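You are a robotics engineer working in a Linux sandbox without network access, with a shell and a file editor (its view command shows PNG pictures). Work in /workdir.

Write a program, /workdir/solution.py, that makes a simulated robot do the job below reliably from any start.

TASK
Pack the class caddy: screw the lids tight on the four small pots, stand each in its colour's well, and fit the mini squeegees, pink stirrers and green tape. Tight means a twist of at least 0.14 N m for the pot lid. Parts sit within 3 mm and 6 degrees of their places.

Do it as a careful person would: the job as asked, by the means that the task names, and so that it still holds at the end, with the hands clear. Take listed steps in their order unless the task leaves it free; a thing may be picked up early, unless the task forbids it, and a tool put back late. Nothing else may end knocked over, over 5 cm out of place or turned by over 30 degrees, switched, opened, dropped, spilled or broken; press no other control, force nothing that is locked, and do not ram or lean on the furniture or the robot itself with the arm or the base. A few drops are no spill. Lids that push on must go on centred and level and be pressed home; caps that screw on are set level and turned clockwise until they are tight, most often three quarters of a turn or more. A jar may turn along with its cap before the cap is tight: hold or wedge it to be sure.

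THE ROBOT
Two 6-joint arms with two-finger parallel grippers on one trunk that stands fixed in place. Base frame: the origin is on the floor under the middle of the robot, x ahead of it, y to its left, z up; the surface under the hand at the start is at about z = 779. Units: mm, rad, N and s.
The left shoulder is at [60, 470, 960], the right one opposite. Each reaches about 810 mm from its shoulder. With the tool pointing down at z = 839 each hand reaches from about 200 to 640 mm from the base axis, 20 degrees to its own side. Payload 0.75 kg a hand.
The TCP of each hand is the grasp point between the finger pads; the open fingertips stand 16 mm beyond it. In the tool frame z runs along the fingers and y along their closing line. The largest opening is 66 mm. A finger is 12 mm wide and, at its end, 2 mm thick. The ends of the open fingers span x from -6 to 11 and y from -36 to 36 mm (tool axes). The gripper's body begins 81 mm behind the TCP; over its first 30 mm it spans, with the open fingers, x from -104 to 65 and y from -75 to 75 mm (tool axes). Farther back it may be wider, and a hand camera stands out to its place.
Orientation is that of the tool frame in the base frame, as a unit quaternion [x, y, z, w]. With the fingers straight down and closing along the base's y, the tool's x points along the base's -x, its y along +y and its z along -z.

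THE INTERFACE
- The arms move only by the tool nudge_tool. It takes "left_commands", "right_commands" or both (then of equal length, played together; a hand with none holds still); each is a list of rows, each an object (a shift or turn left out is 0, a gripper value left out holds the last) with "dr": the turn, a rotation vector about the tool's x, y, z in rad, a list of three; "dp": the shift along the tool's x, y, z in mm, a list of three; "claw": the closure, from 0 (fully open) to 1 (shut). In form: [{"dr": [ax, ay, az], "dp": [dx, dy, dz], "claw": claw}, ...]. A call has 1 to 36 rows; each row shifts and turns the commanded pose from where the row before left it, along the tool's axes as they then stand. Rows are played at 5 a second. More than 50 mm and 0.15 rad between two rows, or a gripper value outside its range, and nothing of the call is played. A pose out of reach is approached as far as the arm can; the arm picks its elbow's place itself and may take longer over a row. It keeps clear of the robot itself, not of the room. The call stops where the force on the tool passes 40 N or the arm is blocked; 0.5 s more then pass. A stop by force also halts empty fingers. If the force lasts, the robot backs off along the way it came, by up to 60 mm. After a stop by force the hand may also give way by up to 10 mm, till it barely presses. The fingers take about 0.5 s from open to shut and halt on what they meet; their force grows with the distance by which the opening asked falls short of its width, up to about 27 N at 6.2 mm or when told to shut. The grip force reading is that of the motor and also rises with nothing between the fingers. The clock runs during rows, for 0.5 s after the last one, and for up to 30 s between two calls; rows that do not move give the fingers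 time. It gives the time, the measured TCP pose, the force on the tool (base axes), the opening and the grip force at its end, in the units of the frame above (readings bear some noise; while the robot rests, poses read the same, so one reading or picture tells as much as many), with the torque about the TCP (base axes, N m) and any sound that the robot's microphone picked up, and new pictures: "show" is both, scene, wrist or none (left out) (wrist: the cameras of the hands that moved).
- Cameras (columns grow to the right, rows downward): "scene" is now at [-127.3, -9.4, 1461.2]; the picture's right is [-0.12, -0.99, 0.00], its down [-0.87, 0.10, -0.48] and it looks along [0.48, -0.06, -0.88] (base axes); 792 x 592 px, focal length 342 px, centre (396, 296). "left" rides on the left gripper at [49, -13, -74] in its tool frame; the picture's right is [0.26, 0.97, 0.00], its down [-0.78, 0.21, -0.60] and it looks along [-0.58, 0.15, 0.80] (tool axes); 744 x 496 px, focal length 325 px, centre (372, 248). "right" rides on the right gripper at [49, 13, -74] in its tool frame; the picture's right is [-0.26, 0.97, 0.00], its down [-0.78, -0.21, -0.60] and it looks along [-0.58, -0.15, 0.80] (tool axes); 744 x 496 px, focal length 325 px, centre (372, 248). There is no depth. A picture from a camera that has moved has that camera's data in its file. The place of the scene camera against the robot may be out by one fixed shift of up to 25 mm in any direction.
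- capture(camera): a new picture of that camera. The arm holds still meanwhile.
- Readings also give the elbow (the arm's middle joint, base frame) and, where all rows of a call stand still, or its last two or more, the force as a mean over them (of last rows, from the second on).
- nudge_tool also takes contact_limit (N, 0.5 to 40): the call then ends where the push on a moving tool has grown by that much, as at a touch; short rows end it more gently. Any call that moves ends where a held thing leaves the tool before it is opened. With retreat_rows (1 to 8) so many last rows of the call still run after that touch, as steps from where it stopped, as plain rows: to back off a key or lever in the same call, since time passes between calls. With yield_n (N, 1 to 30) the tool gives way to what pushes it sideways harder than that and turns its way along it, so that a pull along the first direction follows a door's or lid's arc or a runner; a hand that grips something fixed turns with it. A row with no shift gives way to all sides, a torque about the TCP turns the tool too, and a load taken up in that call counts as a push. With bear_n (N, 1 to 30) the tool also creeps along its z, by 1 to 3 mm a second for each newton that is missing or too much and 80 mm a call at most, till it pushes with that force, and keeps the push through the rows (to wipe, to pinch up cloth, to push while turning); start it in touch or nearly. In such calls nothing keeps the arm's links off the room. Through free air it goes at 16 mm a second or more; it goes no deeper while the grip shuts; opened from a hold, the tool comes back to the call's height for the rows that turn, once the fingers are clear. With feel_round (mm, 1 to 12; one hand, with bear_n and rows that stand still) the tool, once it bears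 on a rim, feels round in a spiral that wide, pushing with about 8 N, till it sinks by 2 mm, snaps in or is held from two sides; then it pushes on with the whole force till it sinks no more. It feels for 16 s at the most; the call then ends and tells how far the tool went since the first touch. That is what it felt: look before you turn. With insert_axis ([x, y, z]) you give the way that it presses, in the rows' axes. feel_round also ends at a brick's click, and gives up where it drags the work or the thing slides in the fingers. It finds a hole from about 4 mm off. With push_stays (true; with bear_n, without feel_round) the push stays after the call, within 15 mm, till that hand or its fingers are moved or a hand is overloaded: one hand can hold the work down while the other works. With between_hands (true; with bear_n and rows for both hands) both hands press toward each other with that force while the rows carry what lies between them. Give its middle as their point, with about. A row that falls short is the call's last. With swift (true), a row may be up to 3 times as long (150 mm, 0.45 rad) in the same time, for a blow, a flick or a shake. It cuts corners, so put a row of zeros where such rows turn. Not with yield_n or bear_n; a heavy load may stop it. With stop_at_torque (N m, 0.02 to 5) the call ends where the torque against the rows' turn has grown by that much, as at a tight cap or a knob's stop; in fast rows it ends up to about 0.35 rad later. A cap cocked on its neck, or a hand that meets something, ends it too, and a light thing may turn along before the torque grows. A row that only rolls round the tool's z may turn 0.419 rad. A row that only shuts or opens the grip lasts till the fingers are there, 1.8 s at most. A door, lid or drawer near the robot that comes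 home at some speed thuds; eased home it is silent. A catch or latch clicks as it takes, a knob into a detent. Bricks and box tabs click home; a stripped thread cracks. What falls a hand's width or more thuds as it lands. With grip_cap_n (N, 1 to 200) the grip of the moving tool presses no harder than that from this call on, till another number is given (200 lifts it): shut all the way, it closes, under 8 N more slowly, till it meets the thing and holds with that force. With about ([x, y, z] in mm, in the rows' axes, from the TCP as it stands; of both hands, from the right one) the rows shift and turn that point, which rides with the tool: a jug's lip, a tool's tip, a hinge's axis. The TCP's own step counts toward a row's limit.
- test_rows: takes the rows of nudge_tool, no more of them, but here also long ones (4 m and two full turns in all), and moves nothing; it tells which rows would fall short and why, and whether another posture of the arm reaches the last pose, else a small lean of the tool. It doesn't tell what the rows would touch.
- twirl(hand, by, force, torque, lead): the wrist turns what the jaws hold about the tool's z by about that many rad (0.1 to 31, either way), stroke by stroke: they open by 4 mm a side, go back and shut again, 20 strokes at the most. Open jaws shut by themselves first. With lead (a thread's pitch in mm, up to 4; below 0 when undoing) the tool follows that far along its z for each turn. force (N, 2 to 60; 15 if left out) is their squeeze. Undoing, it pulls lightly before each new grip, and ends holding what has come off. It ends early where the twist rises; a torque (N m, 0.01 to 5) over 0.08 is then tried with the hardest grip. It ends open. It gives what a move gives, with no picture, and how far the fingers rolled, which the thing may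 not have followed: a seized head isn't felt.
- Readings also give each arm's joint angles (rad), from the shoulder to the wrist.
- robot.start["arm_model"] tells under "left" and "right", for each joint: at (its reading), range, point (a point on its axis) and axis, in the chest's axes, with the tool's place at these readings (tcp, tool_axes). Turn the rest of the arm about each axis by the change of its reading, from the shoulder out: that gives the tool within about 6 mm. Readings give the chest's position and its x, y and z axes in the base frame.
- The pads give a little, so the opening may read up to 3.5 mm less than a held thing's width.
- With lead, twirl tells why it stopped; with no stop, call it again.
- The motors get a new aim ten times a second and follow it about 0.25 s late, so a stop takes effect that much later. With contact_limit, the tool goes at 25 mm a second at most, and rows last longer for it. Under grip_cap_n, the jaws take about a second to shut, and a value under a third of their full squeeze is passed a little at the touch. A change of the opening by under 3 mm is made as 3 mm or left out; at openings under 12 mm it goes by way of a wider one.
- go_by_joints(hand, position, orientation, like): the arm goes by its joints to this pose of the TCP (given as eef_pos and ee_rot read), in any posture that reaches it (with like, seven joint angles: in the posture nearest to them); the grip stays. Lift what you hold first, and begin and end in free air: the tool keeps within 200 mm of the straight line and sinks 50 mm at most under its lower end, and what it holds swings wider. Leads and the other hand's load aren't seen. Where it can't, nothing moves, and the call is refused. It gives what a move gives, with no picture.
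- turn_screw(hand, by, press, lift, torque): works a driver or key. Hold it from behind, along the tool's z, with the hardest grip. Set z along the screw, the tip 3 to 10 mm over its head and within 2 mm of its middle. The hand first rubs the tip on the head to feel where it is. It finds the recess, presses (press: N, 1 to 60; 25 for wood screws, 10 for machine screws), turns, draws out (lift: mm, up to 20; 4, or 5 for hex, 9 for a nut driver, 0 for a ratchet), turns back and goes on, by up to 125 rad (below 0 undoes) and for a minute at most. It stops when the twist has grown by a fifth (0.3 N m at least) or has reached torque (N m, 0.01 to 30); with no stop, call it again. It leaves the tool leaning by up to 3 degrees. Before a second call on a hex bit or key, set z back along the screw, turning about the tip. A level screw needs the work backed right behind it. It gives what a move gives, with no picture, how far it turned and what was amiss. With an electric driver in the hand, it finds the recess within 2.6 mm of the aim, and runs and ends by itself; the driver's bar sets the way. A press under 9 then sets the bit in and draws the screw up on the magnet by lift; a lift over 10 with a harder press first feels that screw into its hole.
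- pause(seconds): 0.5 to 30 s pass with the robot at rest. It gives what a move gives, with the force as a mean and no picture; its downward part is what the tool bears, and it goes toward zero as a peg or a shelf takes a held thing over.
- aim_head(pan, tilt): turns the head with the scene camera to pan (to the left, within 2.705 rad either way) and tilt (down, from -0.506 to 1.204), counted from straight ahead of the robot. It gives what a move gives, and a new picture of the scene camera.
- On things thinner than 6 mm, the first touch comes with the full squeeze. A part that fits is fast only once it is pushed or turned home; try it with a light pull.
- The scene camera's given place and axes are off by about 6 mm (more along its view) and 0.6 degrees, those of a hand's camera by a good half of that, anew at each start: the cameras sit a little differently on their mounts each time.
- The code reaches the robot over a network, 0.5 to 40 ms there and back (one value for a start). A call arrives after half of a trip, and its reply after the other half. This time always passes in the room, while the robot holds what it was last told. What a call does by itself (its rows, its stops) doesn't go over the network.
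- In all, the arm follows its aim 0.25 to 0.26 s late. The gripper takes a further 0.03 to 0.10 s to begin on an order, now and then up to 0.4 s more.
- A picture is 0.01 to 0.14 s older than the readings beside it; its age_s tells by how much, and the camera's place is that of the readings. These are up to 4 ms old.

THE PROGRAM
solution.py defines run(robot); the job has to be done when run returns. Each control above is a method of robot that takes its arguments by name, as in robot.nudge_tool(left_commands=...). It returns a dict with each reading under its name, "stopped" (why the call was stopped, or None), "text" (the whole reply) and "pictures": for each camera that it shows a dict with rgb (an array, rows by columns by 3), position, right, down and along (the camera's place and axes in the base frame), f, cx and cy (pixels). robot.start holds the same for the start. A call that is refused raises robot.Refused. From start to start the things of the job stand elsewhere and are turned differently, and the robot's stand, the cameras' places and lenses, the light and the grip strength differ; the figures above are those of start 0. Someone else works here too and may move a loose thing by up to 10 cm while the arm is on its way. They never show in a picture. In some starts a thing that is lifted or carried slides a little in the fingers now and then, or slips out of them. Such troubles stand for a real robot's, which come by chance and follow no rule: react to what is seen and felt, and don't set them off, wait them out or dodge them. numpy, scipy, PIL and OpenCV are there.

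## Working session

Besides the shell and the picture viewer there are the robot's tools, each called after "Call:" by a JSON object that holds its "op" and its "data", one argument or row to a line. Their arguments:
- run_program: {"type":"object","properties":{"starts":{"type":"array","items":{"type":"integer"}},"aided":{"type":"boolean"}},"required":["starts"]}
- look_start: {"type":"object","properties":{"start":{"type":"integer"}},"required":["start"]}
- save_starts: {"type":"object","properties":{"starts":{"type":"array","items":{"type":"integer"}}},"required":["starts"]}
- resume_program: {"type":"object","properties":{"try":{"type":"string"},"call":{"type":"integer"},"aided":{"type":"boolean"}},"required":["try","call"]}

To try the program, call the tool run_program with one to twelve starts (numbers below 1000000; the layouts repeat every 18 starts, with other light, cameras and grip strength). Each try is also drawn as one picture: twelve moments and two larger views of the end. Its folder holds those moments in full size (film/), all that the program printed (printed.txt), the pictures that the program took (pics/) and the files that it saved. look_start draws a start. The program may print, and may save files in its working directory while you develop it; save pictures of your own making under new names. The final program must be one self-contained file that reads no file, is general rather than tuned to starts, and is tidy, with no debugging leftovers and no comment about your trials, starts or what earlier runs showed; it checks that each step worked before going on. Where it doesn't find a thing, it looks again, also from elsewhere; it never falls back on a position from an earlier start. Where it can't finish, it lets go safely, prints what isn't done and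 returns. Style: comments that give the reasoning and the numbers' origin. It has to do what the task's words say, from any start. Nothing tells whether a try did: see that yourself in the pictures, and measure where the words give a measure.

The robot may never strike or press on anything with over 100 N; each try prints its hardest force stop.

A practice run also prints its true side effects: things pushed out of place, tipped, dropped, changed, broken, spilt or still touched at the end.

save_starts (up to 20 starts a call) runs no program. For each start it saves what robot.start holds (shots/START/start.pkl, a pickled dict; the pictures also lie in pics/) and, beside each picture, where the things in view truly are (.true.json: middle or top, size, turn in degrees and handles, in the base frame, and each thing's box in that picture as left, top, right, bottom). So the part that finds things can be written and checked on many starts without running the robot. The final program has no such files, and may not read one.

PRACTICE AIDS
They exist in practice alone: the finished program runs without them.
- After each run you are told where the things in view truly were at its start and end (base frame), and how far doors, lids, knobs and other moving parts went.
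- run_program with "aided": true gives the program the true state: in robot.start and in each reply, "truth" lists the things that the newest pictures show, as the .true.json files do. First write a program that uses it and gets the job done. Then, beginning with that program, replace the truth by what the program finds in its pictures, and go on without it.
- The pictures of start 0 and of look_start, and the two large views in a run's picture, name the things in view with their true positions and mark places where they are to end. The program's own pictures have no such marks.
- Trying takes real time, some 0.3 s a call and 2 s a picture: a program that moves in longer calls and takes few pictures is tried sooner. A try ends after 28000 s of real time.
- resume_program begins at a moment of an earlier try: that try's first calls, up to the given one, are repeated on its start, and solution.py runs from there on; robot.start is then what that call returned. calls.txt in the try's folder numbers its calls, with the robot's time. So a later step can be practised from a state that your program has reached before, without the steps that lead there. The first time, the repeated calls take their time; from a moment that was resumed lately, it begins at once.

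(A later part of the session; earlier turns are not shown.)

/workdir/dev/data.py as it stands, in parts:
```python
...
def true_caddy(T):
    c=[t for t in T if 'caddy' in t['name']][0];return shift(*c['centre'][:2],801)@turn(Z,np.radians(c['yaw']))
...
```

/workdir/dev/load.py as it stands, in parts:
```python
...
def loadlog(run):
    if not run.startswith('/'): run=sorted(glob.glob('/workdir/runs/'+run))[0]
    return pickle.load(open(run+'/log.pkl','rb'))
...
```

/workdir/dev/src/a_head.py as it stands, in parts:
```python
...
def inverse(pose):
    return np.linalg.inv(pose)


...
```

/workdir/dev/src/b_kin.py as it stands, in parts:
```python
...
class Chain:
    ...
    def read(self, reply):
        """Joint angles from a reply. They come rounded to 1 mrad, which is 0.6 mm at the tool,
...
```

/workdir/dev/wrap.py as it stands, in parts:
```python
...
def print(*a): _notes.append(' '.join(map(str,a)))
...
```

```bash
cd /workdir; cat dev/exp/band.py; cat runs/027_start19/notes.txt | cut -c1-200 | head -80; cat dev/trace.py dev/see.py; cat dev/exp/one.py dev/exp/keep.py
```

```text
def main(robot):
    j=Job(robot);w=j.world
    for a in w.arms: w.park(a)
    def cyc(a,tag):
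        out={1:[],-1:[]}
        base=a.aim_q.copy()
        for k in range(6):
            s=1-2*(k%2)
            a.send([base+s*np.array([10,25,25,12,12,10])/1000]);r=[(a.aim_q-a.q)*1000]
            a.play([{}]*2);r.append((a.aim_q-a.q)*1000)
            a.play([{}]*8);r.append((a.aim_q-a.q)*1000)
            out[s].append(r)
        a.send([base])
        u,d=np.array(out[1]),np.array(out[-1])
        say(a.side,tag)
        for t in range(3): print('     centre',((u+d)[:,t].mean(0)/2).round(1),'half',((u-d)[:,t].mean(0)/2).round(1),'sd',np.sqrt((u[:,t].var(0,ddof=1)+d[:,t].var(0,ddof=1))/2).round(1))
    for a in w.arms:
        sg=np.sign(a.shoulder[Y])
        poses=[shift(440,sg*30,900)@turn(Z,0.3)@DOWN, shift(300,sg*200,900)@turn(Z,-sg*1.5)@DOWN, shift(560,sg*20,930)@turn(Z,0)@turn(Y,-0.7)@DOWN]
        for sync in (0,1):
            for k,p in enumerate(poses):
                a.follow([a.solve(p)],learn=False);cyc(a,'pose %d sync %d'%(k,sync))
            r=robot.go_by_joints(hand=a.side,position=origin(a.aim).tolist(),orientation=Rotation.from_matrix(a.aim[:3,:3]).as_quat().tolist(),like=a.reply[a.side+'_joint angles']);a.take_in(r)
        a.follow([parked(a)],learn=False)
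[22 32] left pose 0 sync 0
     centre [ -2.1 -11.8  10.1   7.9  -6.4   0.9] half [-0.7 20.5 -6.1  3.7  8.2  0.2] sd [ 3.5 12.8 25.6  2.5 11.5  4.5]
     centre [ -2.3 -11.9  11.    7.8  -7.    0.6] half [-0.7 19.5 -6.7  3.6  7.4 -0. ] sd [ 3.4 13.7 26.9  2.3 12.9  5. ]
     centre [ -2.4 -11.8  11.    7.8  -7.    0.6] half [-0.8 18.6 -7.2  3.6  7.4 -0. ] sd [ 3.5 13.9 27.2  2.5 13.   5. ]
[42 59] left pose 1 sync 0
     centre [-5.5  0.8 -4.   6.   1.8 -8.1] half [ 2.  11.8  7.4  2.9  6.2  1.9] sd [3.2 3.4 3.9 2.8 4.8 4.1]
     centre [-5.3  0.7 -4.   5.5  2.3 -8.1] half [ 2.2 11.2  4.7  2.3  5.9  1.9] sd [2.9 3.4 4.2 2.4 4.6 4.1]
     centre [-5.3  1.  -3.8  5.4  2.2 -8.2] half [ 2.2 10.7  3.4  2.4  5.8  1.9] sd [3.  3.4 4.4 2.5 4.5 4.1]
[62 87] left pose 2 sync 0
     centre [  0.8 -17.1  17.4  12.8 -13.2  -4.7] half [ 1.  19.4  0.   0.9  5.5  3.4] sd [ 2.2  9.3 19.5  2.8  8.1  5.8]
     centre [  1.1 -17.3  17.8  12.2 -13.4  -4.7] half [ 0.5 18.7 -2.5 -0.3  5.7  3.3] sd [ 1.7  9.1 19.7  3.2  8.3  5.8]
     centre [  1.1 -17.   18.2  12.1 -13.7  -4.7] half [ 0.4 17.8 -3.4 -0.4  5.4  3.4] sd [ 1.7  9.1 19.6  3.   8.6  5.9]
[83 114] left pose 0 sync 1
     centre [ -2.7 -20.6 -14.2   0.7   4.1  -3.1] half [ 0.3 15.3  6.6  2.4  2.   2.2] sd [ 2.3 18.4 33.8  1.6 15.3  2.8]
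     centre [ -2.7 -21.3 -12.4   0.9   3.1  -3.1] half [ 0.5 14.1  5.3  1.5  1.5  2.1] sd [ 2.2 17.7 35.4  0.9 15.8  2.8]
     centre [ -2.6 -21.1 -12.1   0.8   2.8  -3.1] half [ 0.5 13.3  4.5  1.2  1.4  2.2] sd [ 2.2 18.  36.5  1.5 17.1  2.8]
[103 141] left pose 1 sync 1
     centre [  0.9 -17.9  -2.1  -0.7  -1.2   1.8] half [ 2.2 12.7  7.3  4.5  6.1  2.1] sd [1.8 5.  4.1 2.3 2.5 1.1]
     centre [  1.1 -17.9  -2.4  -0.6  -1.1   1.7] half [ 1.9 12.1  5.2  3.9  5.5  1. ] sd [1.5 4.9 4.3 2.8 3.3 1.5]
     centre [  1.1 -17.8  -2.2  -0.7  -1.1   1.8] half [ 1.7 11.5  3.8  3.9  4.9  1. ] sd [1.6 5.2 4.5 2.7 3.8 1.4]
[123 169] left pose 2 sync 1
     centre [  0.5 -21.6 -13.4   1.    0.7   1.4] half [ 0.3 20.1 -1.3  1.9  6.5  4.1] sd [ 2.1 12.  24.2  4.9 13.2  9.2]
     centre [  0.3 -21.8 -13.3   1.    0.6   0.6] half [ 0.1 19.  -2.8  1.4  5.3  3. ] sd [ 1.8 11.6 23.9  4.4 13.   8.6]
     centre [  0.3 -21.3 -14.1   1.1   0.4   0.3] half [ 0.1 18.2 -4.3  1.3  5.   2.7] sd [ 1.9 11.9 24.4  4.4 12.6  8.3]
[145 201] right pose 0 sync 0
     centre [  1.6 -45.6  64.3   4.1 -35.8   3.6] half [ 0.3 16.5  1.7  3.2  1.5  2.3] sd [ 1.4 23.  46.6  1.6 26.1  2.6]
     centre [  1.2 -45.9  65.3   4.5 -35.9   3.3] half [ 0.  16.2 -0.3  2.9  1.9  1.9] sd [ 1.2 22.3 45.   1.1 25.9  2.8]
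     centre [  1.1 -45.5  65.    4.6 -35.9   3.4] half [-0.  15.4 -0.7  2.7  1.4  1.9] sd [ 1.1 22.4 45.   1.2 25.3  2.9]
[165 226] right pose 1 sync 0
     centre [ 1.2 -1.4 -0.1  4.2 -6.4 -0.1] half [ 1.5 12.1  6.5  3.7  4.6  2.8] sd [4.2 3.7 2.3 2.7 1.7 4.7]
     centre [ 0.8 -1.4 -0.1  4.1 -6.7 -0.2] half [ 1.1 11.6  4.5  3.   4.3  1.7] sd [3.5 3.4 1.7 2.1 1.6 3.8]
     centre [ 0.7 -1.2 -0.   4.3 -6.7 -0.2] half [ 1.1 11.4  2.7  2.6  4.3  1.7] sd [3.6 3.7 1.6 2.5 1.7 3.8]
[185 254] right pose 2 sync 0
     centre [  1.7 -29.9  29.8  -6.  -15.3  12.4] half [ -0.6  25.9 -10.5   4.7   9.2  -4.9] sd [ 1.7  7.6 17.3  2.2  8.9  4.5]
     centre [  1.6 -29.8  29.5  -6.  -15.2  12. ] half [ -0.7  22.9 -11.3   4.7   7.6  -5.3] sd [ 1.7  9.7 19.3  2.1 11.   4.3]
     centre [  1.6 -29.5  29.9  -6.  -15.4  12. ] half [ -0.8  21.9 -11.5   4.6   7.7  -5.3] sd [ 1.6  9.6 19.9  2.2 11.   4.2]
[206 281] right pose 0 sync 1
     centre [  0.8 -24.   -9.5   1.6  -1.    0.5] half [-0.3 18.2 -0.2  3.5  5.7  2.6] sd [ 1.1 13.1 25.6  2.  11.5  1.7]
     centre [  0.7 -23.9  -9.5   1.1  -0.7   0.5] half [-0.6 16.6 -1.7  2.9  3.7  2.4] sd [ 1.2 15.3 27.4  1.8 14.5  1.8]
     centre [  0.7 -23.6  -9.3   1.2  -0.8   0.5] half [-0.5 15.9 -2.4  2.5  3.8  2.4] sd [ 1.2 15.4 28.7  1.3 14.7  1.8]
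[226 307] right pose 1 sync 1
     centre [ -0.9 -12.9  -9.8   1.    0.2  -1.7] half [ 3.2 10.1  8.3  3.3  5.5  3.6] sd [2.7 4.  8.1 1.5 5.9 3. ]
     centre [ -1.2 -13.4  -8.7   0.9  -0.8  -1.5] half [2.7 9.4 6.5 2.7 4.3 3.5] sd [1.9 4.4 7.6 1.6 6.8 3.1]
     centre [ -1.2 -13.   -8.5   1.2  -0.9  -1.6] half [2.7 8.7 5.4 2.3 4.3 3.6] sd [1.8 4.5 7.9 1.5 7.  3.1]
[246 335] right pose 2 sync 1
     centre [  2.3 -12.7 -28.6  -2.1   6.5  -2. ] half [ 0.9 14.5 12.9  1.9  2.1  4.8] sd [ 2.3 13.8 20.8  3.5  7.1  7.2]
     centre [  2.2 -12.8 -29.1  -1.8   6.2  -1.5] half [ 0.8 13.4 11.3  1.5  1.3  4.7] sd [ 2.4 14.  20.6  3.8  7.3  7.3]
     centre [  2.3 -12.3 -29.4  -2.    6.4  -1.5] half [ 0.7 12.5 10.3  1.1  1.   4.7] sd [ 2.4 14.2 21.1  4.1  7.8  7.2]
[248 339] end; cpu 1 pictures 3
# trace.py run a b : calibrated tool pose, aim lead, force
exec(open('/workdir/dev/load.py').read())
L=loadlog(sys.argv[1])
for i in range(int(sys.argv[2]),int(sys.argv[3])+1):
    r=L[i];sides=[k[:-9] for k in r['args'] if k.endswith('commands')]
    if not sides: print(i,r['name'],'.'.join(r['stack'][-3:]));continue
    s=sides[0];a=arm_at(L,i,s);n=L[min(i+1,len(L)-1)]['arms'][s];aq=r['arms'][s]['aim_q']
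    print(i,s[0],'.'.join(r['stack'][-5:-2])[-24:],r['args'][s+'_commands'],origin(a.pose).round(1),'lead',((aq-a.q)*1000).round().astype(int),'F',np.array(r[s+'_force']).round().astype(int),'w',a.width)
# usage: see.py run idx,idx|a-b [scale] [crop]
exec(open('/workdir/dev/data.py').read())
SH={'lid':LID,'tape':TAPE,'squeegee':SQUEEGEE,'stirrer':STIRRER}
def things_of(r):
    out=[]
    for k,c,shut,pose,grasp,seat in r['world']['things']:
        t=Thing(k,SH.get(k) or (SHUT_POT if shut else OPEN_POT),c);t.pose,t.grasp,t.seat=pose,grasp,seat
        if shut: t.tones=[c,'lid']
        out.append(t)
    return out
def see(L,idx,sc=1,crop=None,cols=4):
    T=[]
    for i in idx:
        r=L[i];nxt=next((x for x in L[i+1:] if 'world' in x),r)
        if 'scene' in r['pictures']:
            img=pic(r,'scene')['rgb'][150:400,200:600];img=cv2.resize(img,(744,465),interpolation=cv2.INTER_CUBIC)
        else:
            a,v=view_at(L,i);img=v.rgb.copy()
            for t in things_of(nxt):
                if t.grasp is not None:
                    if abs(a.width-t.shape.width)<5: draw(img,v,t,a.pose@t.grasp)
                elif t.pose is not None and carry(inverse(v.camera)@t.pose,np.zeros((1,3)))[0,2]>40: draw(img,v,t,t.pose,t.floor(),(0,255,255))
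            if nxt['world']['caddy'] is not None:
                px=v.project(MARKS,nxt['world']['caddy'])
                for p in px[v.shows(px)]: cv2.circle(img,(int(round(p[0])),int(round(p[1]))),0,(255,0,255),-1)
            if crop: img=img[crop[1]:crop[3],crop[0]:crop[2]].copy()
        cv2.putText(img,'%d %s'%(i,'.'.join(r['stack'][-3:-1])),(3,14),0,0.5,(255,255,255));T.append(img)
    montage(T,cols,sc=sc)
if __name__=='__main__':
    L=loadlog(sys.argv[1]);idx=[]
    for s in sys.argv[2].split(','):
        a,b=(s.split('-')*2)[:2];idx+=[i for i in range(int(a),min(int(b)+1,len(L))) if L[i]['pictures']]
    sc=float(sys.argv[3]) if len(sys.argv)>3 else 0.6
    crop=eval(sys.argv[4]) if len(sys.argv)>4 else None
    w=(crop[2]-crop[0] if crop else 744)*sc
    see(L,idx,sc,crop,max(1,min(len(idx),int(1850//w))))
def main(robot):
    j=Job(robot);j.survey.begin()
    for k,(name,step) in enumerate(j.steps()):
        if k in ONLY:
            say(name);j.survey.update();step()
    j.survey.update()
import re
def main(robot):
    arms=[Arm(robot,s) for s in('left','right')];w=World(arms)
    for a in arms: w.park(a)
    a=arms[0];out=[]
    def row(p,q): 
        s=step_between(p,q);return {'dp':s[:3].tolist(),'dr':s[3:].tolist()}
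    def probe(x,y,yaw,tilt=0,az=0,low=770):
        R=turn(Z,az)@turn(Y,tilt)@turn(Z,yaw-az)@DOWN
        top=shift(x,y,930)@R;bot=shift(x,y,low)@R
        r=robot.test_rows(left_commands=[row(a.aim,top),row(top,bot)])
        out.append((x,y,yaw,tilt,az,a.width,r['text']))
    for x in (170,190,210,230,250):
        for yaw in np.radians(np.arange(-180,180,30)): probe(x,232,yaw)
    for y in (0,100,320,400):
        for x in (190,230):
            for yaw in np.radians([-90,0,90]): probe(x,y,yaw)
    a.grip(0)
    for x in (190,210,230):
        for yaw in np.radians([-90,-45,0,45,90]): probe(x,232,yaw)
    pickle.dump(out,open('probe.pkl','wb'))
    # resync test
    for k in range(3):
        a.robot.nudge_tool(left_commands=[{'dp':[5,-4,6],'dr':[0.02,0,0.03]}])
        r=robot.go_by_joints(hand='left',position=origin(a.aim).tolist(),orientation=Rotation.from_matrix(a.aim[:3,:3]).as_quat().tolist(),like=r['left_joint angles'] if k else a.reply['left_joint angles'])
        a.take_in(r);say('after go',step_between(a.aim,tool_reading(r,'left')),(a.aim_q-a.q)*1000,r['stopped'])
        a.play([{}]);say('after still',step_between(a.aim,tool_reading(a.reply,'left')),(a.aim_q-a.q)*1000)
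        a.play([{'dp':[0,0,0.1]},{'dp':[0,0,-0.1]}]);say('after nudge',step_between(a.aim,tool_reading(a.reply,'left')),(a.aim_q-a.q)*1000)
```

```bash
cd /workdir; ls runs; cut -c1-220 runs/025_start19/notes.txt 2>/dev/null | head -120; ls runs/025_start19
```

```text
002_start1
003_start0
004_start0
005_start0
006_start0
007_start0
008_start0
009_start0
010_start0
011_start0
012_start0
013_start0
014_start0
016_start0
017_start1
017_start2
017_start3
017_start8
018_start0
019_start0
020_start104
020_start105
020_start106
020_start107
020_start108
020_start109
020_start110
021_start0
022_start0
023_start0
024_start0
025_start18
025_start19
025_start20
026_start18
027_start19
calls.txt
film
film.png
log.pkl
pics
printed.txt
solution.py
```

```bash
cd /workdir; cut -c1-250 runs/025_start19/printed.txt | head -150
```

```text
[59 110] tighten a lid on the red pot
[82 139]   set [ 1.1  -1.27  1.3 ] grasp [ 0.38 -0.36 11.47] -0.02
[88 154]   sank 3.5
[111 191]   twists [0.22 0.27 0.23 0.44] friction 0.06
[122 207] tighten a lid on the yellow pot
[168 265]   set [ 0.46 -1.53  1.8 ] grasp [-1.41 -0.38 11.54] -0.02
[174 280]   sank 6.8
[193 314]   twists [0.23 0.24 0.32] friction 0.00
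[207 334] tighten a lid on the white pot
[254 393]   set [ 0.44 -1.22  0.46] grasp [-0.52 -0.4  10.7 ] -0.02
[260 409]   sank 3.2
[282 445]   twists [0.06 0.01 0.03 0.09 0.24 0.26 0.24 0.36] friction 0.04
[292 461] tighten a lid on the blue pot
tighten a lid on the blue pot: the right hand missed the lid
[305 475] SETBACK ['set_lid', 'bring', 'pick']
[309 479] tighten a lid on the blue pot
[360 543]   set [ 0.57 -0.71  1.19] grasp [ 0.84 -0.45 12.91] 0.01
[366 558]   sank 4.9
[385 592]   twists [0.3] friction -0.03
[397 609] stand the red pot in its well
[423 636]   hover [-1.27  1.99  1.61] lean 0.14
[435 646]   hover [ 0.09 -0.65  5.59] down [ 0.58  0.04 -0.99] weave [-0.23 -0.9  -5.97] home [ -0.23  -0.36 -14.38] lean 0.13
[438 649]   seat [ 0.36 -0.4   0.88  0.02  0.01 -0.  ] 0.91
[438 649] stand the yellow pot in its well
[462 676]   hover [ 0.36 -2.69  1.56] lean -0.41
[474 686]   hover [ 0.68 -0.5   4.05] down [0.35 2.87 0.71] weave [-0.56 -1.58 -5.29] home [  0.23  -0.17 -13.94] lean -0.42
[477 689]   seat [-0.49 -0.7   0.55 -0.01 -0.   -0.01] 1.00
[477 689] stand the white pot in its well
[501 718]   hover [-1.7  -0.33  2.32] lean -0.67
[506 723]   hover [ 0.1  -0.28  3.42] down [ 0.91 -0.11 -1.26] weave [ 0.84  0.47 -2.95] lean -0.67
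[514 728]   hover [ 0.36 -3.    0.98] lean -0.68
[525 735]   hover [-0.43 -0.84  2.01] down [ 0.43 -0.47 -7.21] home [  0.25   1.43 -13.21] lean -0.63
[528 738]   seat [-0.02 -0.14  1.59  0.   -0.   -0.  ] 0.72
[528 738] stand the blue pot in its well
[557 768]   hover [ 0.02 -0.03  3.79] down [ 0.74 -0.18 -6.4 ] home [  0.35  -0.69 -13.94] lean -0.02
[560 770]   seat [-0.4  -0.28  1.38 -0.01  0.01 -0.  ] 0.89
[560 770] fit squeegee 1
[583 797]   hover [ 0.1  -1.59  5.74] lean 0.65
[593 806]   hover [ 0.   -0.87  5.95] down [ 1.12 -1.04  0.51] weave [ 1.67 -1.98 -2.69] lean 0.65
[605 816]   hover [ 0.65 -0.35  3.74] down [ 0.4   0.7  -2.53] weave [ 1.24 -2.38 -3.17] home [  0.82  -0.93 -13.44] lean 0.68
[608 818]   seat [-0.49  1.02  1.04  0.    0.02  0.02] 0.75
[608 818] fit squeegee 2
[634 855]   hover [0.3  0.33 3.91] down [-0.25 -0.21 -7.08] home [ -0.03  -0.68 -14.18] lean 0.45
[637 858]   seat [ 0.64  1.05  2.35 -0.    0.01  0.02] 0.73
[637 858] fit stirrer 1
[662 884]   hover [ 0.16 -0.32  2.37] down [ 0.54  0.53 -2.89] weave [ 0.21 -2.43 -7.13] home [ -0.92  -1.78 -17.05] lean 0.03
[665 886]   seat [-0.02  0.16 -1.28  0.01 -0.01  0.02] 0.78
[665 886] fit stirrer 2
[694 914]   caddy fit 0.0 0
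fit stirrer 2: the caddy is not where it was seen
[694 914] SETBACK ['run', 'push_home', 'look', 'sight_caddy']
[697 917] fit stirrer 2
[708 930]   hover [-0.16  1.91  2.3 ] lean -0.05
[719 937]   caddy fit 0.2 9
fit stirrer 2: the caddy is not where it was seen
[719 937] SETBACK ['run', 'push_home', 'look', 'sight_caddy']
[722 940] fit stirrer 2
[733 952]   hover [-1.82 -0.21  0.95] lean -0.01
[739 956]   caddy fit 0.0 0
fit stirrer 2: the caddy is not where it was seen
[739 956] SETBACK ['run', 'enter', 'look', 'sight_caddy']
[742 958] fit stirrer 2
[753 971]   hover [-1.44  2.15  3.85] lean -0.01
[765 981]   caddy fit 0.16666666666666666 9
fit stirrer 2: the caddy is not where it was seen
[765 981] SETBACK ['run', 'push_home', 'look', 'sight_caddy']
[768 984] fit stirrer 2
[779 996]   caddy fit 0.20634920634920634 13
fit stirrer 2: the caddy is not where it was seen
[779 996] SETBACK ['run', 'enter', 'look', 'sight_caddy']
[782 999] fit the tape
   !! call 792 heard: thud, thud, thud, thud
[822 1040]   caddy fit 0.0 0
fit the tape: the caddy is not where it was seen
[822 1040] SETBACK ['run', 'push_home', 'look', 'sight_caddy']
[825 1043] fit the tape
[838 1063]   hover [0.65 1.4  2.74] lean -0.29
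[845 1067]   hover [0.23 0.02 2.82] down [-0.15 -0.87 -6.07] home [ -0.45  -0.87 -20.29] lean -0.31
[848 1070]   seat [ 0.29 -0.28  0.08 -0.    0.01  0.  ] 1.00
[848 1070] fit stirrer 2
fit stirrer 2: no grip takes the stirrer to its place
[851 1076] SETBACK ['__init__', 'easiest', 'easiest', '__init__', 'best_route']
[853 1078] fit stirrer 2
fit stirrer 2: no grip takes the stirrer to its place
[854 1079] SETBACK ['__init__', 'easiest', 'easiest', '__init__', 'best_route']
[856 1081] fit stirrer 2
fit stirrer 2: no grip takes the stirrer to its place
[857 1082] SETBACK ['__init__', 'easiest', 'easiest', '__init__', 'best_route']
[859 1083] fit stirrer 2
fit stirrer 2: no grip takes the stirrer to its place
[860 1084] SETBACK ['__init__', 'easiest', 'easiest', '__init__', 'best_route']
[862 1086] fit stirrer 2
fit stirrer 2: no grip takes the stirrer to its place
[863 1087] SETBACK ['__init__', 'easiest', 'easiest', '__init__', 'best_route']
Not done: fit stirrer 2
[865 1089] end; cpu 53 pictures 137
```

```bash
cd /workdir; cat dev/load.py dev/data.py; python3 dev/see.py runs/025_start19 645-700 0.6 2>&1 | tail -3
```

```text
import glob,pickle,sys,time,json,os
for _f in sorted(glob.glob('/workdir/dev/src/*.py')): exec(compile(open(_f).read(),_f,'exec'))
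np.set_printoptions(precision=2,suppress=True,linewidth=200)
def montage(T,cols,name='/tmp/ov.png',sc=1):
    T=[cv2.resize(t,None,fx=sc,fy=sc,interpolation=cv2.INTER_AREA if sc<1 else cv2.INTER_CUBIC) if sc!=1 else t for t in T]
    h,w=max(t.shape[0] for t in T),max(t.shape[1] for t in T)
    T=[cv2.copyMakeBorder(t,0,h-t.shape[0],0,w-t.shape[1],0) for t in T]
    while len(T)%cols: T.append(T[0]*0)
    cv2.imwrite(name,np.vstack([np.hstack(T[i:i+cols]) for i in range(0,len(T),cols)])[...,::-1])
def loadlog(run):
    if not run.startswith('/'): run=sorted(glob.glob('/workdir/runs/'+run))[0]
    return pickle.load(open(run+'/log.pkl','rb'))
def pic(r,c=None):
    p=dict(r['pictures'][c or next(iter(r['pictures']))]);p['rgb']=cv2.imdecode(p['jpg'],1);return p
class FakeRobot:
    def __init__(s,start): s.start=start
def arm_at(log,i,side,errors_from=-1):
    a=Arm(FakeRobot(log[0]),side);j=i
    while 'left_eef_pos' not in log[j]: j-=1
    a.take_in(log[j]);a.set_errors(log[errors_from]['arms'][side]['errors']);return a

def view_at(log,i,errors_from=-1):
    side=next(iter(log[i]['pictures']));a=arm_at(log,i,side,errors_from);a.robot.capture=lambda camera:{'pictures':{side:pic(log[i])}};return a,hand_view(a)
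exec(open('/workdir/dev/load.py').read())
RUNS=['016_start0','017_start1','017_start2','017_start3','017_start8']+['020_start%d'%i for i in range(104,111)]
def true_things(T):
    out=[]
    for t in T:
        n=t['name']
        k=('lid',LID) if 'pot lid' in n else (n.split()[0],OPEN_POT) if 'paste pot' in n else ('squeegee',SQUEEGEE) if 'mini squeegee' in n else ('stirrer',STIRRER) if 'paddle' in n else ('tape',TAPE) if 'green tape' in n else None
        if k: out.append((k[0],k[1],shift(t['centre'][0],t['centre'][1],t['foot_top_z'][0]+k[1].grip_height)@turn(Z,np.radians(t['yaw']))))
    return out
def true_caddy(T):
    c=[t for t in T if 'caddy' in t['name']][0];return shift(*c['centre'][:2],801)@turn(Z,np.radians(c['yaw']))
def head_entry(L): return next(r for r in L if r['name']=='aim_head')
def mk(k,sh): return Thing('pot',sh,k) if k in COLOURS else Thing(k,sh)
def draw(img,view,thing,pose,floor=0,col=(0,255,0)):
    for _,px,n,sh in outline(view,thing,pose[None],96,floor):
        for p in px[0][sh[0]]: cv2.circle(img,(int(round(p[0])),int(round(p[1]))),0,col,-1)
    L=loadlog(sys.argv[1]);idx=[]
  File "<string>", line 11, in loadlog
IndexError: list index out of range
```

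View /tmp/ov.png

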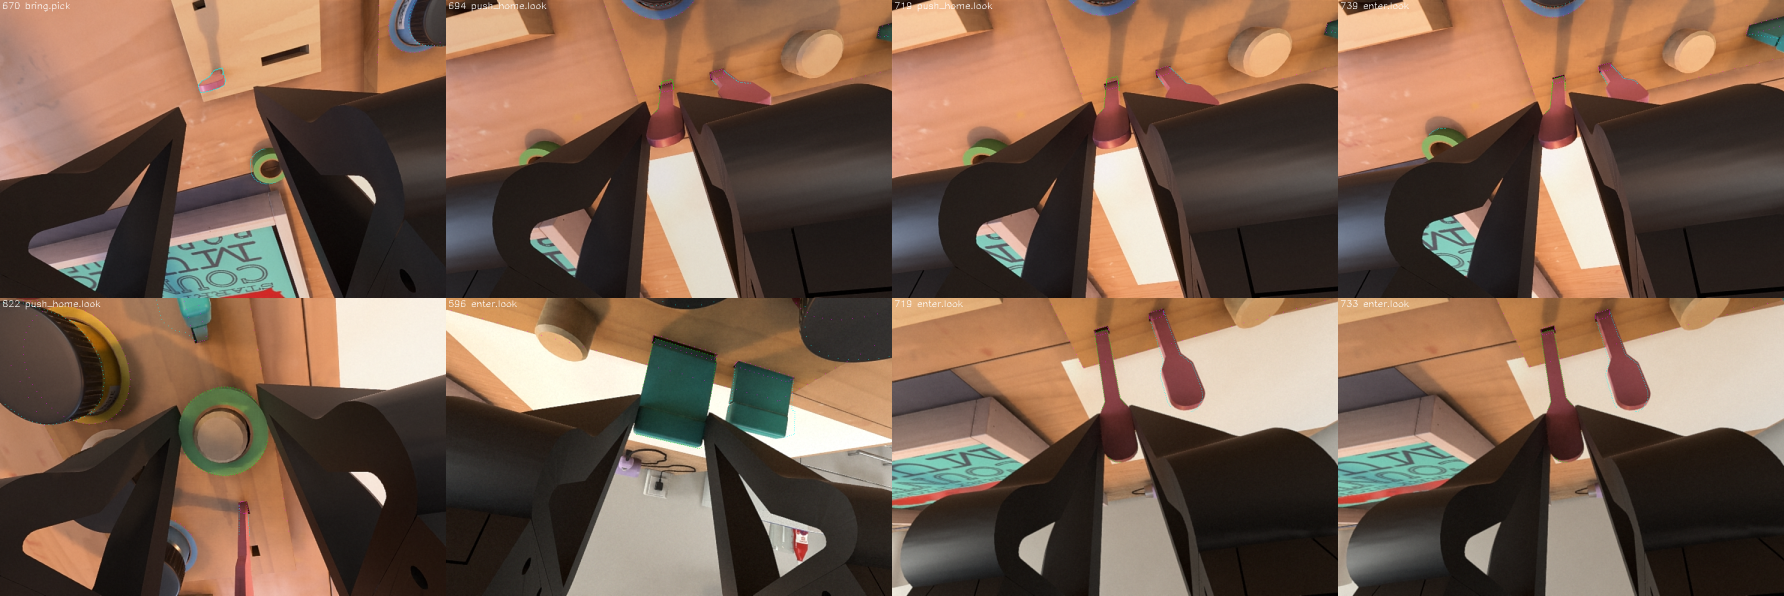

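```bash
cd /workdir; python3 - <<'E'
exec(open('dev/load.py').read())
for run in ('025_start19','025_start20'):
    L=loadlog(run)
    print([ (i) for i,r in enumerate(L) if r['pictures'] and r['stack'][-3:-1]==['run','look']])
E
```

```text
[5, 9, 11, 15, 19, 23, 27, 29, 32, 36, 39, 44, 48, 50, 53, 57, 416, 455, 494, 547, 576, 627, 654, 683, 701, 726, 746, 772, 811, 831]
[5, 10, 14, 18, 23, 27, 29, 31, 34, 38, 40, 44, 46, 50, 54, 56, 350, 381, 437, 470, 522, 589, 605, 621, 637, 676, 713, 726, 740, 754, 768, 805]
```

```bash
cd /workdir; python3 dev/see.py 025_start19 576,627,654,683,701,811 0.8; cp /tmp/ov.png /tmp/a.png; python3 dev/see.py 025_start20 522,589,637,676,713,805 0.8; python3 -c "
import cv2,numpy as np
cv2.imwrite('/tmp/ov.png',np.vstack([cv2.imread('/tmp/a.png'),cv2.imread('/tmp/ov.png')]))"
```

```text
(no output)
```

View /tmp/ov.png

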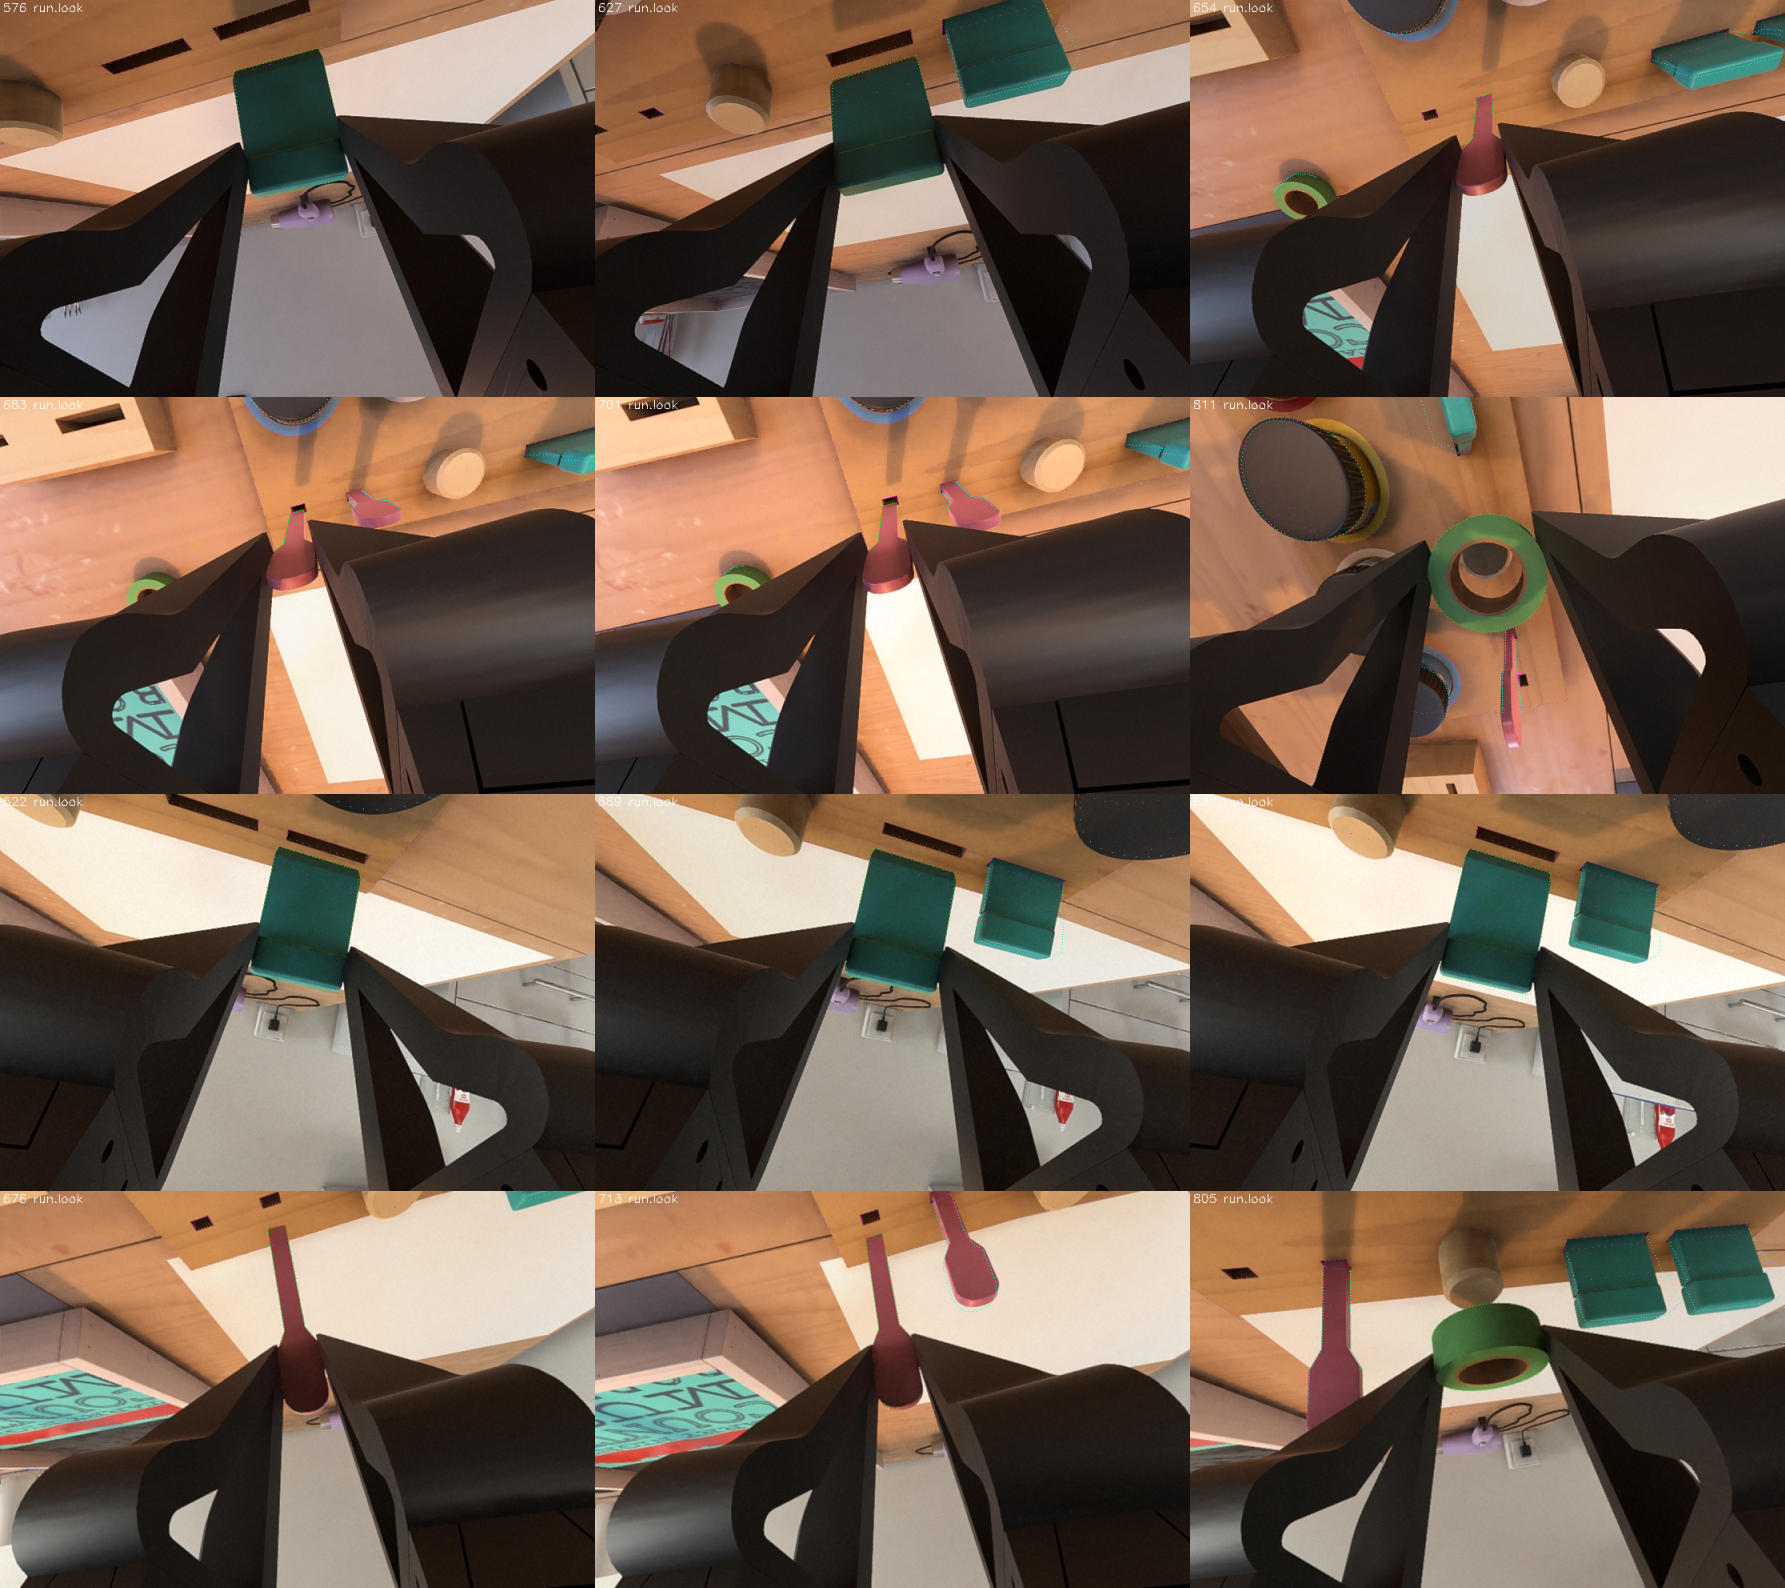

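```bash
cd /workdir; python3 - <<'E'
exec(open('dev/data.py').read())
for run in ('025_start19','025_start20'):
    L=loadlog(run)
    T=[r for r in L if r['name']=='aim_head'][-1]['truth']
    C=true_caddy(T)
    for t in T:
        if any(k in t['name'] for k in('squeegee','paddle','tape','pot','caddy')):
            print(t['name'][:28].ljust(28),(inverse(C)@np.r_[t['centre'],1])[:3].round(1),{k:v for k,v in t.items() if k not in('name','centre','box','boxes','handles','picture')})
E
```

```text
class caddy                  [ 0.  0. -1.] {'size': [250.0, 125.0, 42.0], 'yaw': -90.0, 'tilt': 0, 'foot_top_z': [779.0, 821.0]}
red paste pot                [-89. -28.   3.] {'size': [44.0, 44.0, 36.0], 'yaw': 44.0, 'tilt': 0, 'foot_top_z': [786.0, 822.0]}
yellow paste pot             [-31. -29.   3.] {'size': [44.0, 44.0, 36.0], 'yaw': 12.0, 'tilt': 0, 'foot_top_z': [786.0, 822.0]}
white paste pot              [ 30. -29.   3.] {'size': [44.0, 44.0, 36.0], 'yaw': -145.0, 'tilt': 0, 'foot_top_z': [786.0, 822.0]}
blue paste pot               [ 89. -28.   3.] {'size': [44.0, 44.0, 36.0], 'yaw': -32.0, 'tilt': 0, 'foot_top_z': [786.0, 822.0]}
mini squeegee                [-96.  40.  11.] {'size': [36.0, 9.0, 52.0], 'yaw': -90.0, 'tilt': 8, 'foot_top_z': [785.0, 838.0]}
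paddle stirrer               [67. 37. 27.] {'size': [16.0, 4.0, 85.0], 'yaw': -89.0, 'tilt': 0, 'foot_top_z': [786.0, 871.0]}
mini squeegee                [-45.  40.  11.] {'size': [36.0, 9.0, 52.0], 'yaw': 90.0, 'tilt': 8, 'foot_top_z': [785.0, 838.0]}
green tape roll              [15. 37.  7.] {'size': [41.0, 41.0, 15.0], 'yaw': 66.0, 'tilt': 0, 'foot_top_z': [801.0, 816.0]}
pot lid                      [-89. -28.  18.] {'size': [46.0, 46.0, 12.0], 'yaw': -98.0, 'tilt': 0, 'foot_top_z': [813.0, 825.0]}
pot lid                      [-31. -29.  18.] {'size': [46.0, 46.0, 12.0], 'yaw': -103.0, 'tilt': 0, 'foot_top_z': [813.0, 825.0]}
pot lid                      [ 30. -29.  18.] {'size': [46.0, 46.0, 12.0], 'yaw': 23.0, 'tilt': 0, 'foot_top_z': [813.0, 825.0]}
pot lid                      [ 89. -28.  18.] {'size': [46.0, 46.0, 12.0], 'yaw': 151.0, 'tilt': 0, 'foot_top_z': [813.0, 825.0]}
class caddy                  [ 0.  0. -1.] {'size': [250.0, 125.0, 42.0], 'yaw': -86.0, 'tilt': 0, 'foot_top_z': [779.0, 821.0]}
red paste pot                [-89.2 -27.8   3. ] {'size': [44.0, 44.0, 36.0], 'yaw': -88.0, 'tilt': 0, 'foot_top_z': [786.0, 822.0]}
yellow paste pot             [-29. -28.   3.] {'size': [44.0, 44.0, 36.0], 'yaw': -15.0, 'tilt': 0, 'foot_top_z': [786.0, 822.0]}
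white paste pot              [ 29.1 -28.1   3. ] {'size': [44.0, 44.0, 36.0], 'yaw': 43.0, 'tilt': 0, 'foot_top_z': [786.0, 822.0]}
blue paste pot               [ 89.3 -27.3   3. ] {'size': [44.0, 44.0, 36.0], 'yaw': -50.0, 'tilt': 0, 'foot_top_z': [786.0, 822.0]}
mini squeegee                [-95.5  39.8  11. ] {'size': [36.0, 9.0, 52.0], 'yaw': -86.0, 'tilt': 8, 'foot_top_z': [785.0, 838.0]}
paddle stirrer               [ 226.1 -193.2  -20. ] {'size': [16.0, 4.0, 85.0], 'yaw': -69.0, 'tilt': 90, 'foot_top_z': [779.0, 783.0]}
mini squeegee                [-44.3  40.2  11. ] {'size': [36.0, 9.0, 52.0], 'yaw': -86.0, 'tilt': 8, 'foot_top_z': [785.0, 838.0]}
paddle stirrer               [68.1 41.4 27. ] {'size': [16.0, 4.0, 85.0], 'yaw': -86.0, 'tilt': 6, 'foot_top_z': [786.0, 871.0]}
green tape roll              [16.7 37.9  7. ] {'size': [41.0, 41.0, 15.0], 'yaw': 158.0, 'tilt': 0, 'foot_top_z': [801.0, 816.0]}
pot lid                      [-29. -28.  18.] {'size': [46.0, 46.0, 12.0], 'yaw': 56.0, 'tilt': 0, 'foot_top_z': [813.0, 825.0]}
pot lid                      [-89.2 -27.8  18. ] {'size': [46.0, 46.0, 12.0], 'yaw': 89.0, 'tilt': 0, 'foot_top_z': [813.0, 825.0]}
pot lid                      [ 29.1 -28.1  18. ] {'size': [46.0, 46.0, 12.0], 'yaw': 47.0, 'tilt': 0, 'foot_top_z': [813.0, 825.0]}
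pot lid                      [ 89.3 -27.3  18. ] {'size': [46.0, 46.0, 12.0], 'yaw': -52.0, 'tilt': 0, 'foot_top_z': [813.0, 825.0]}
```

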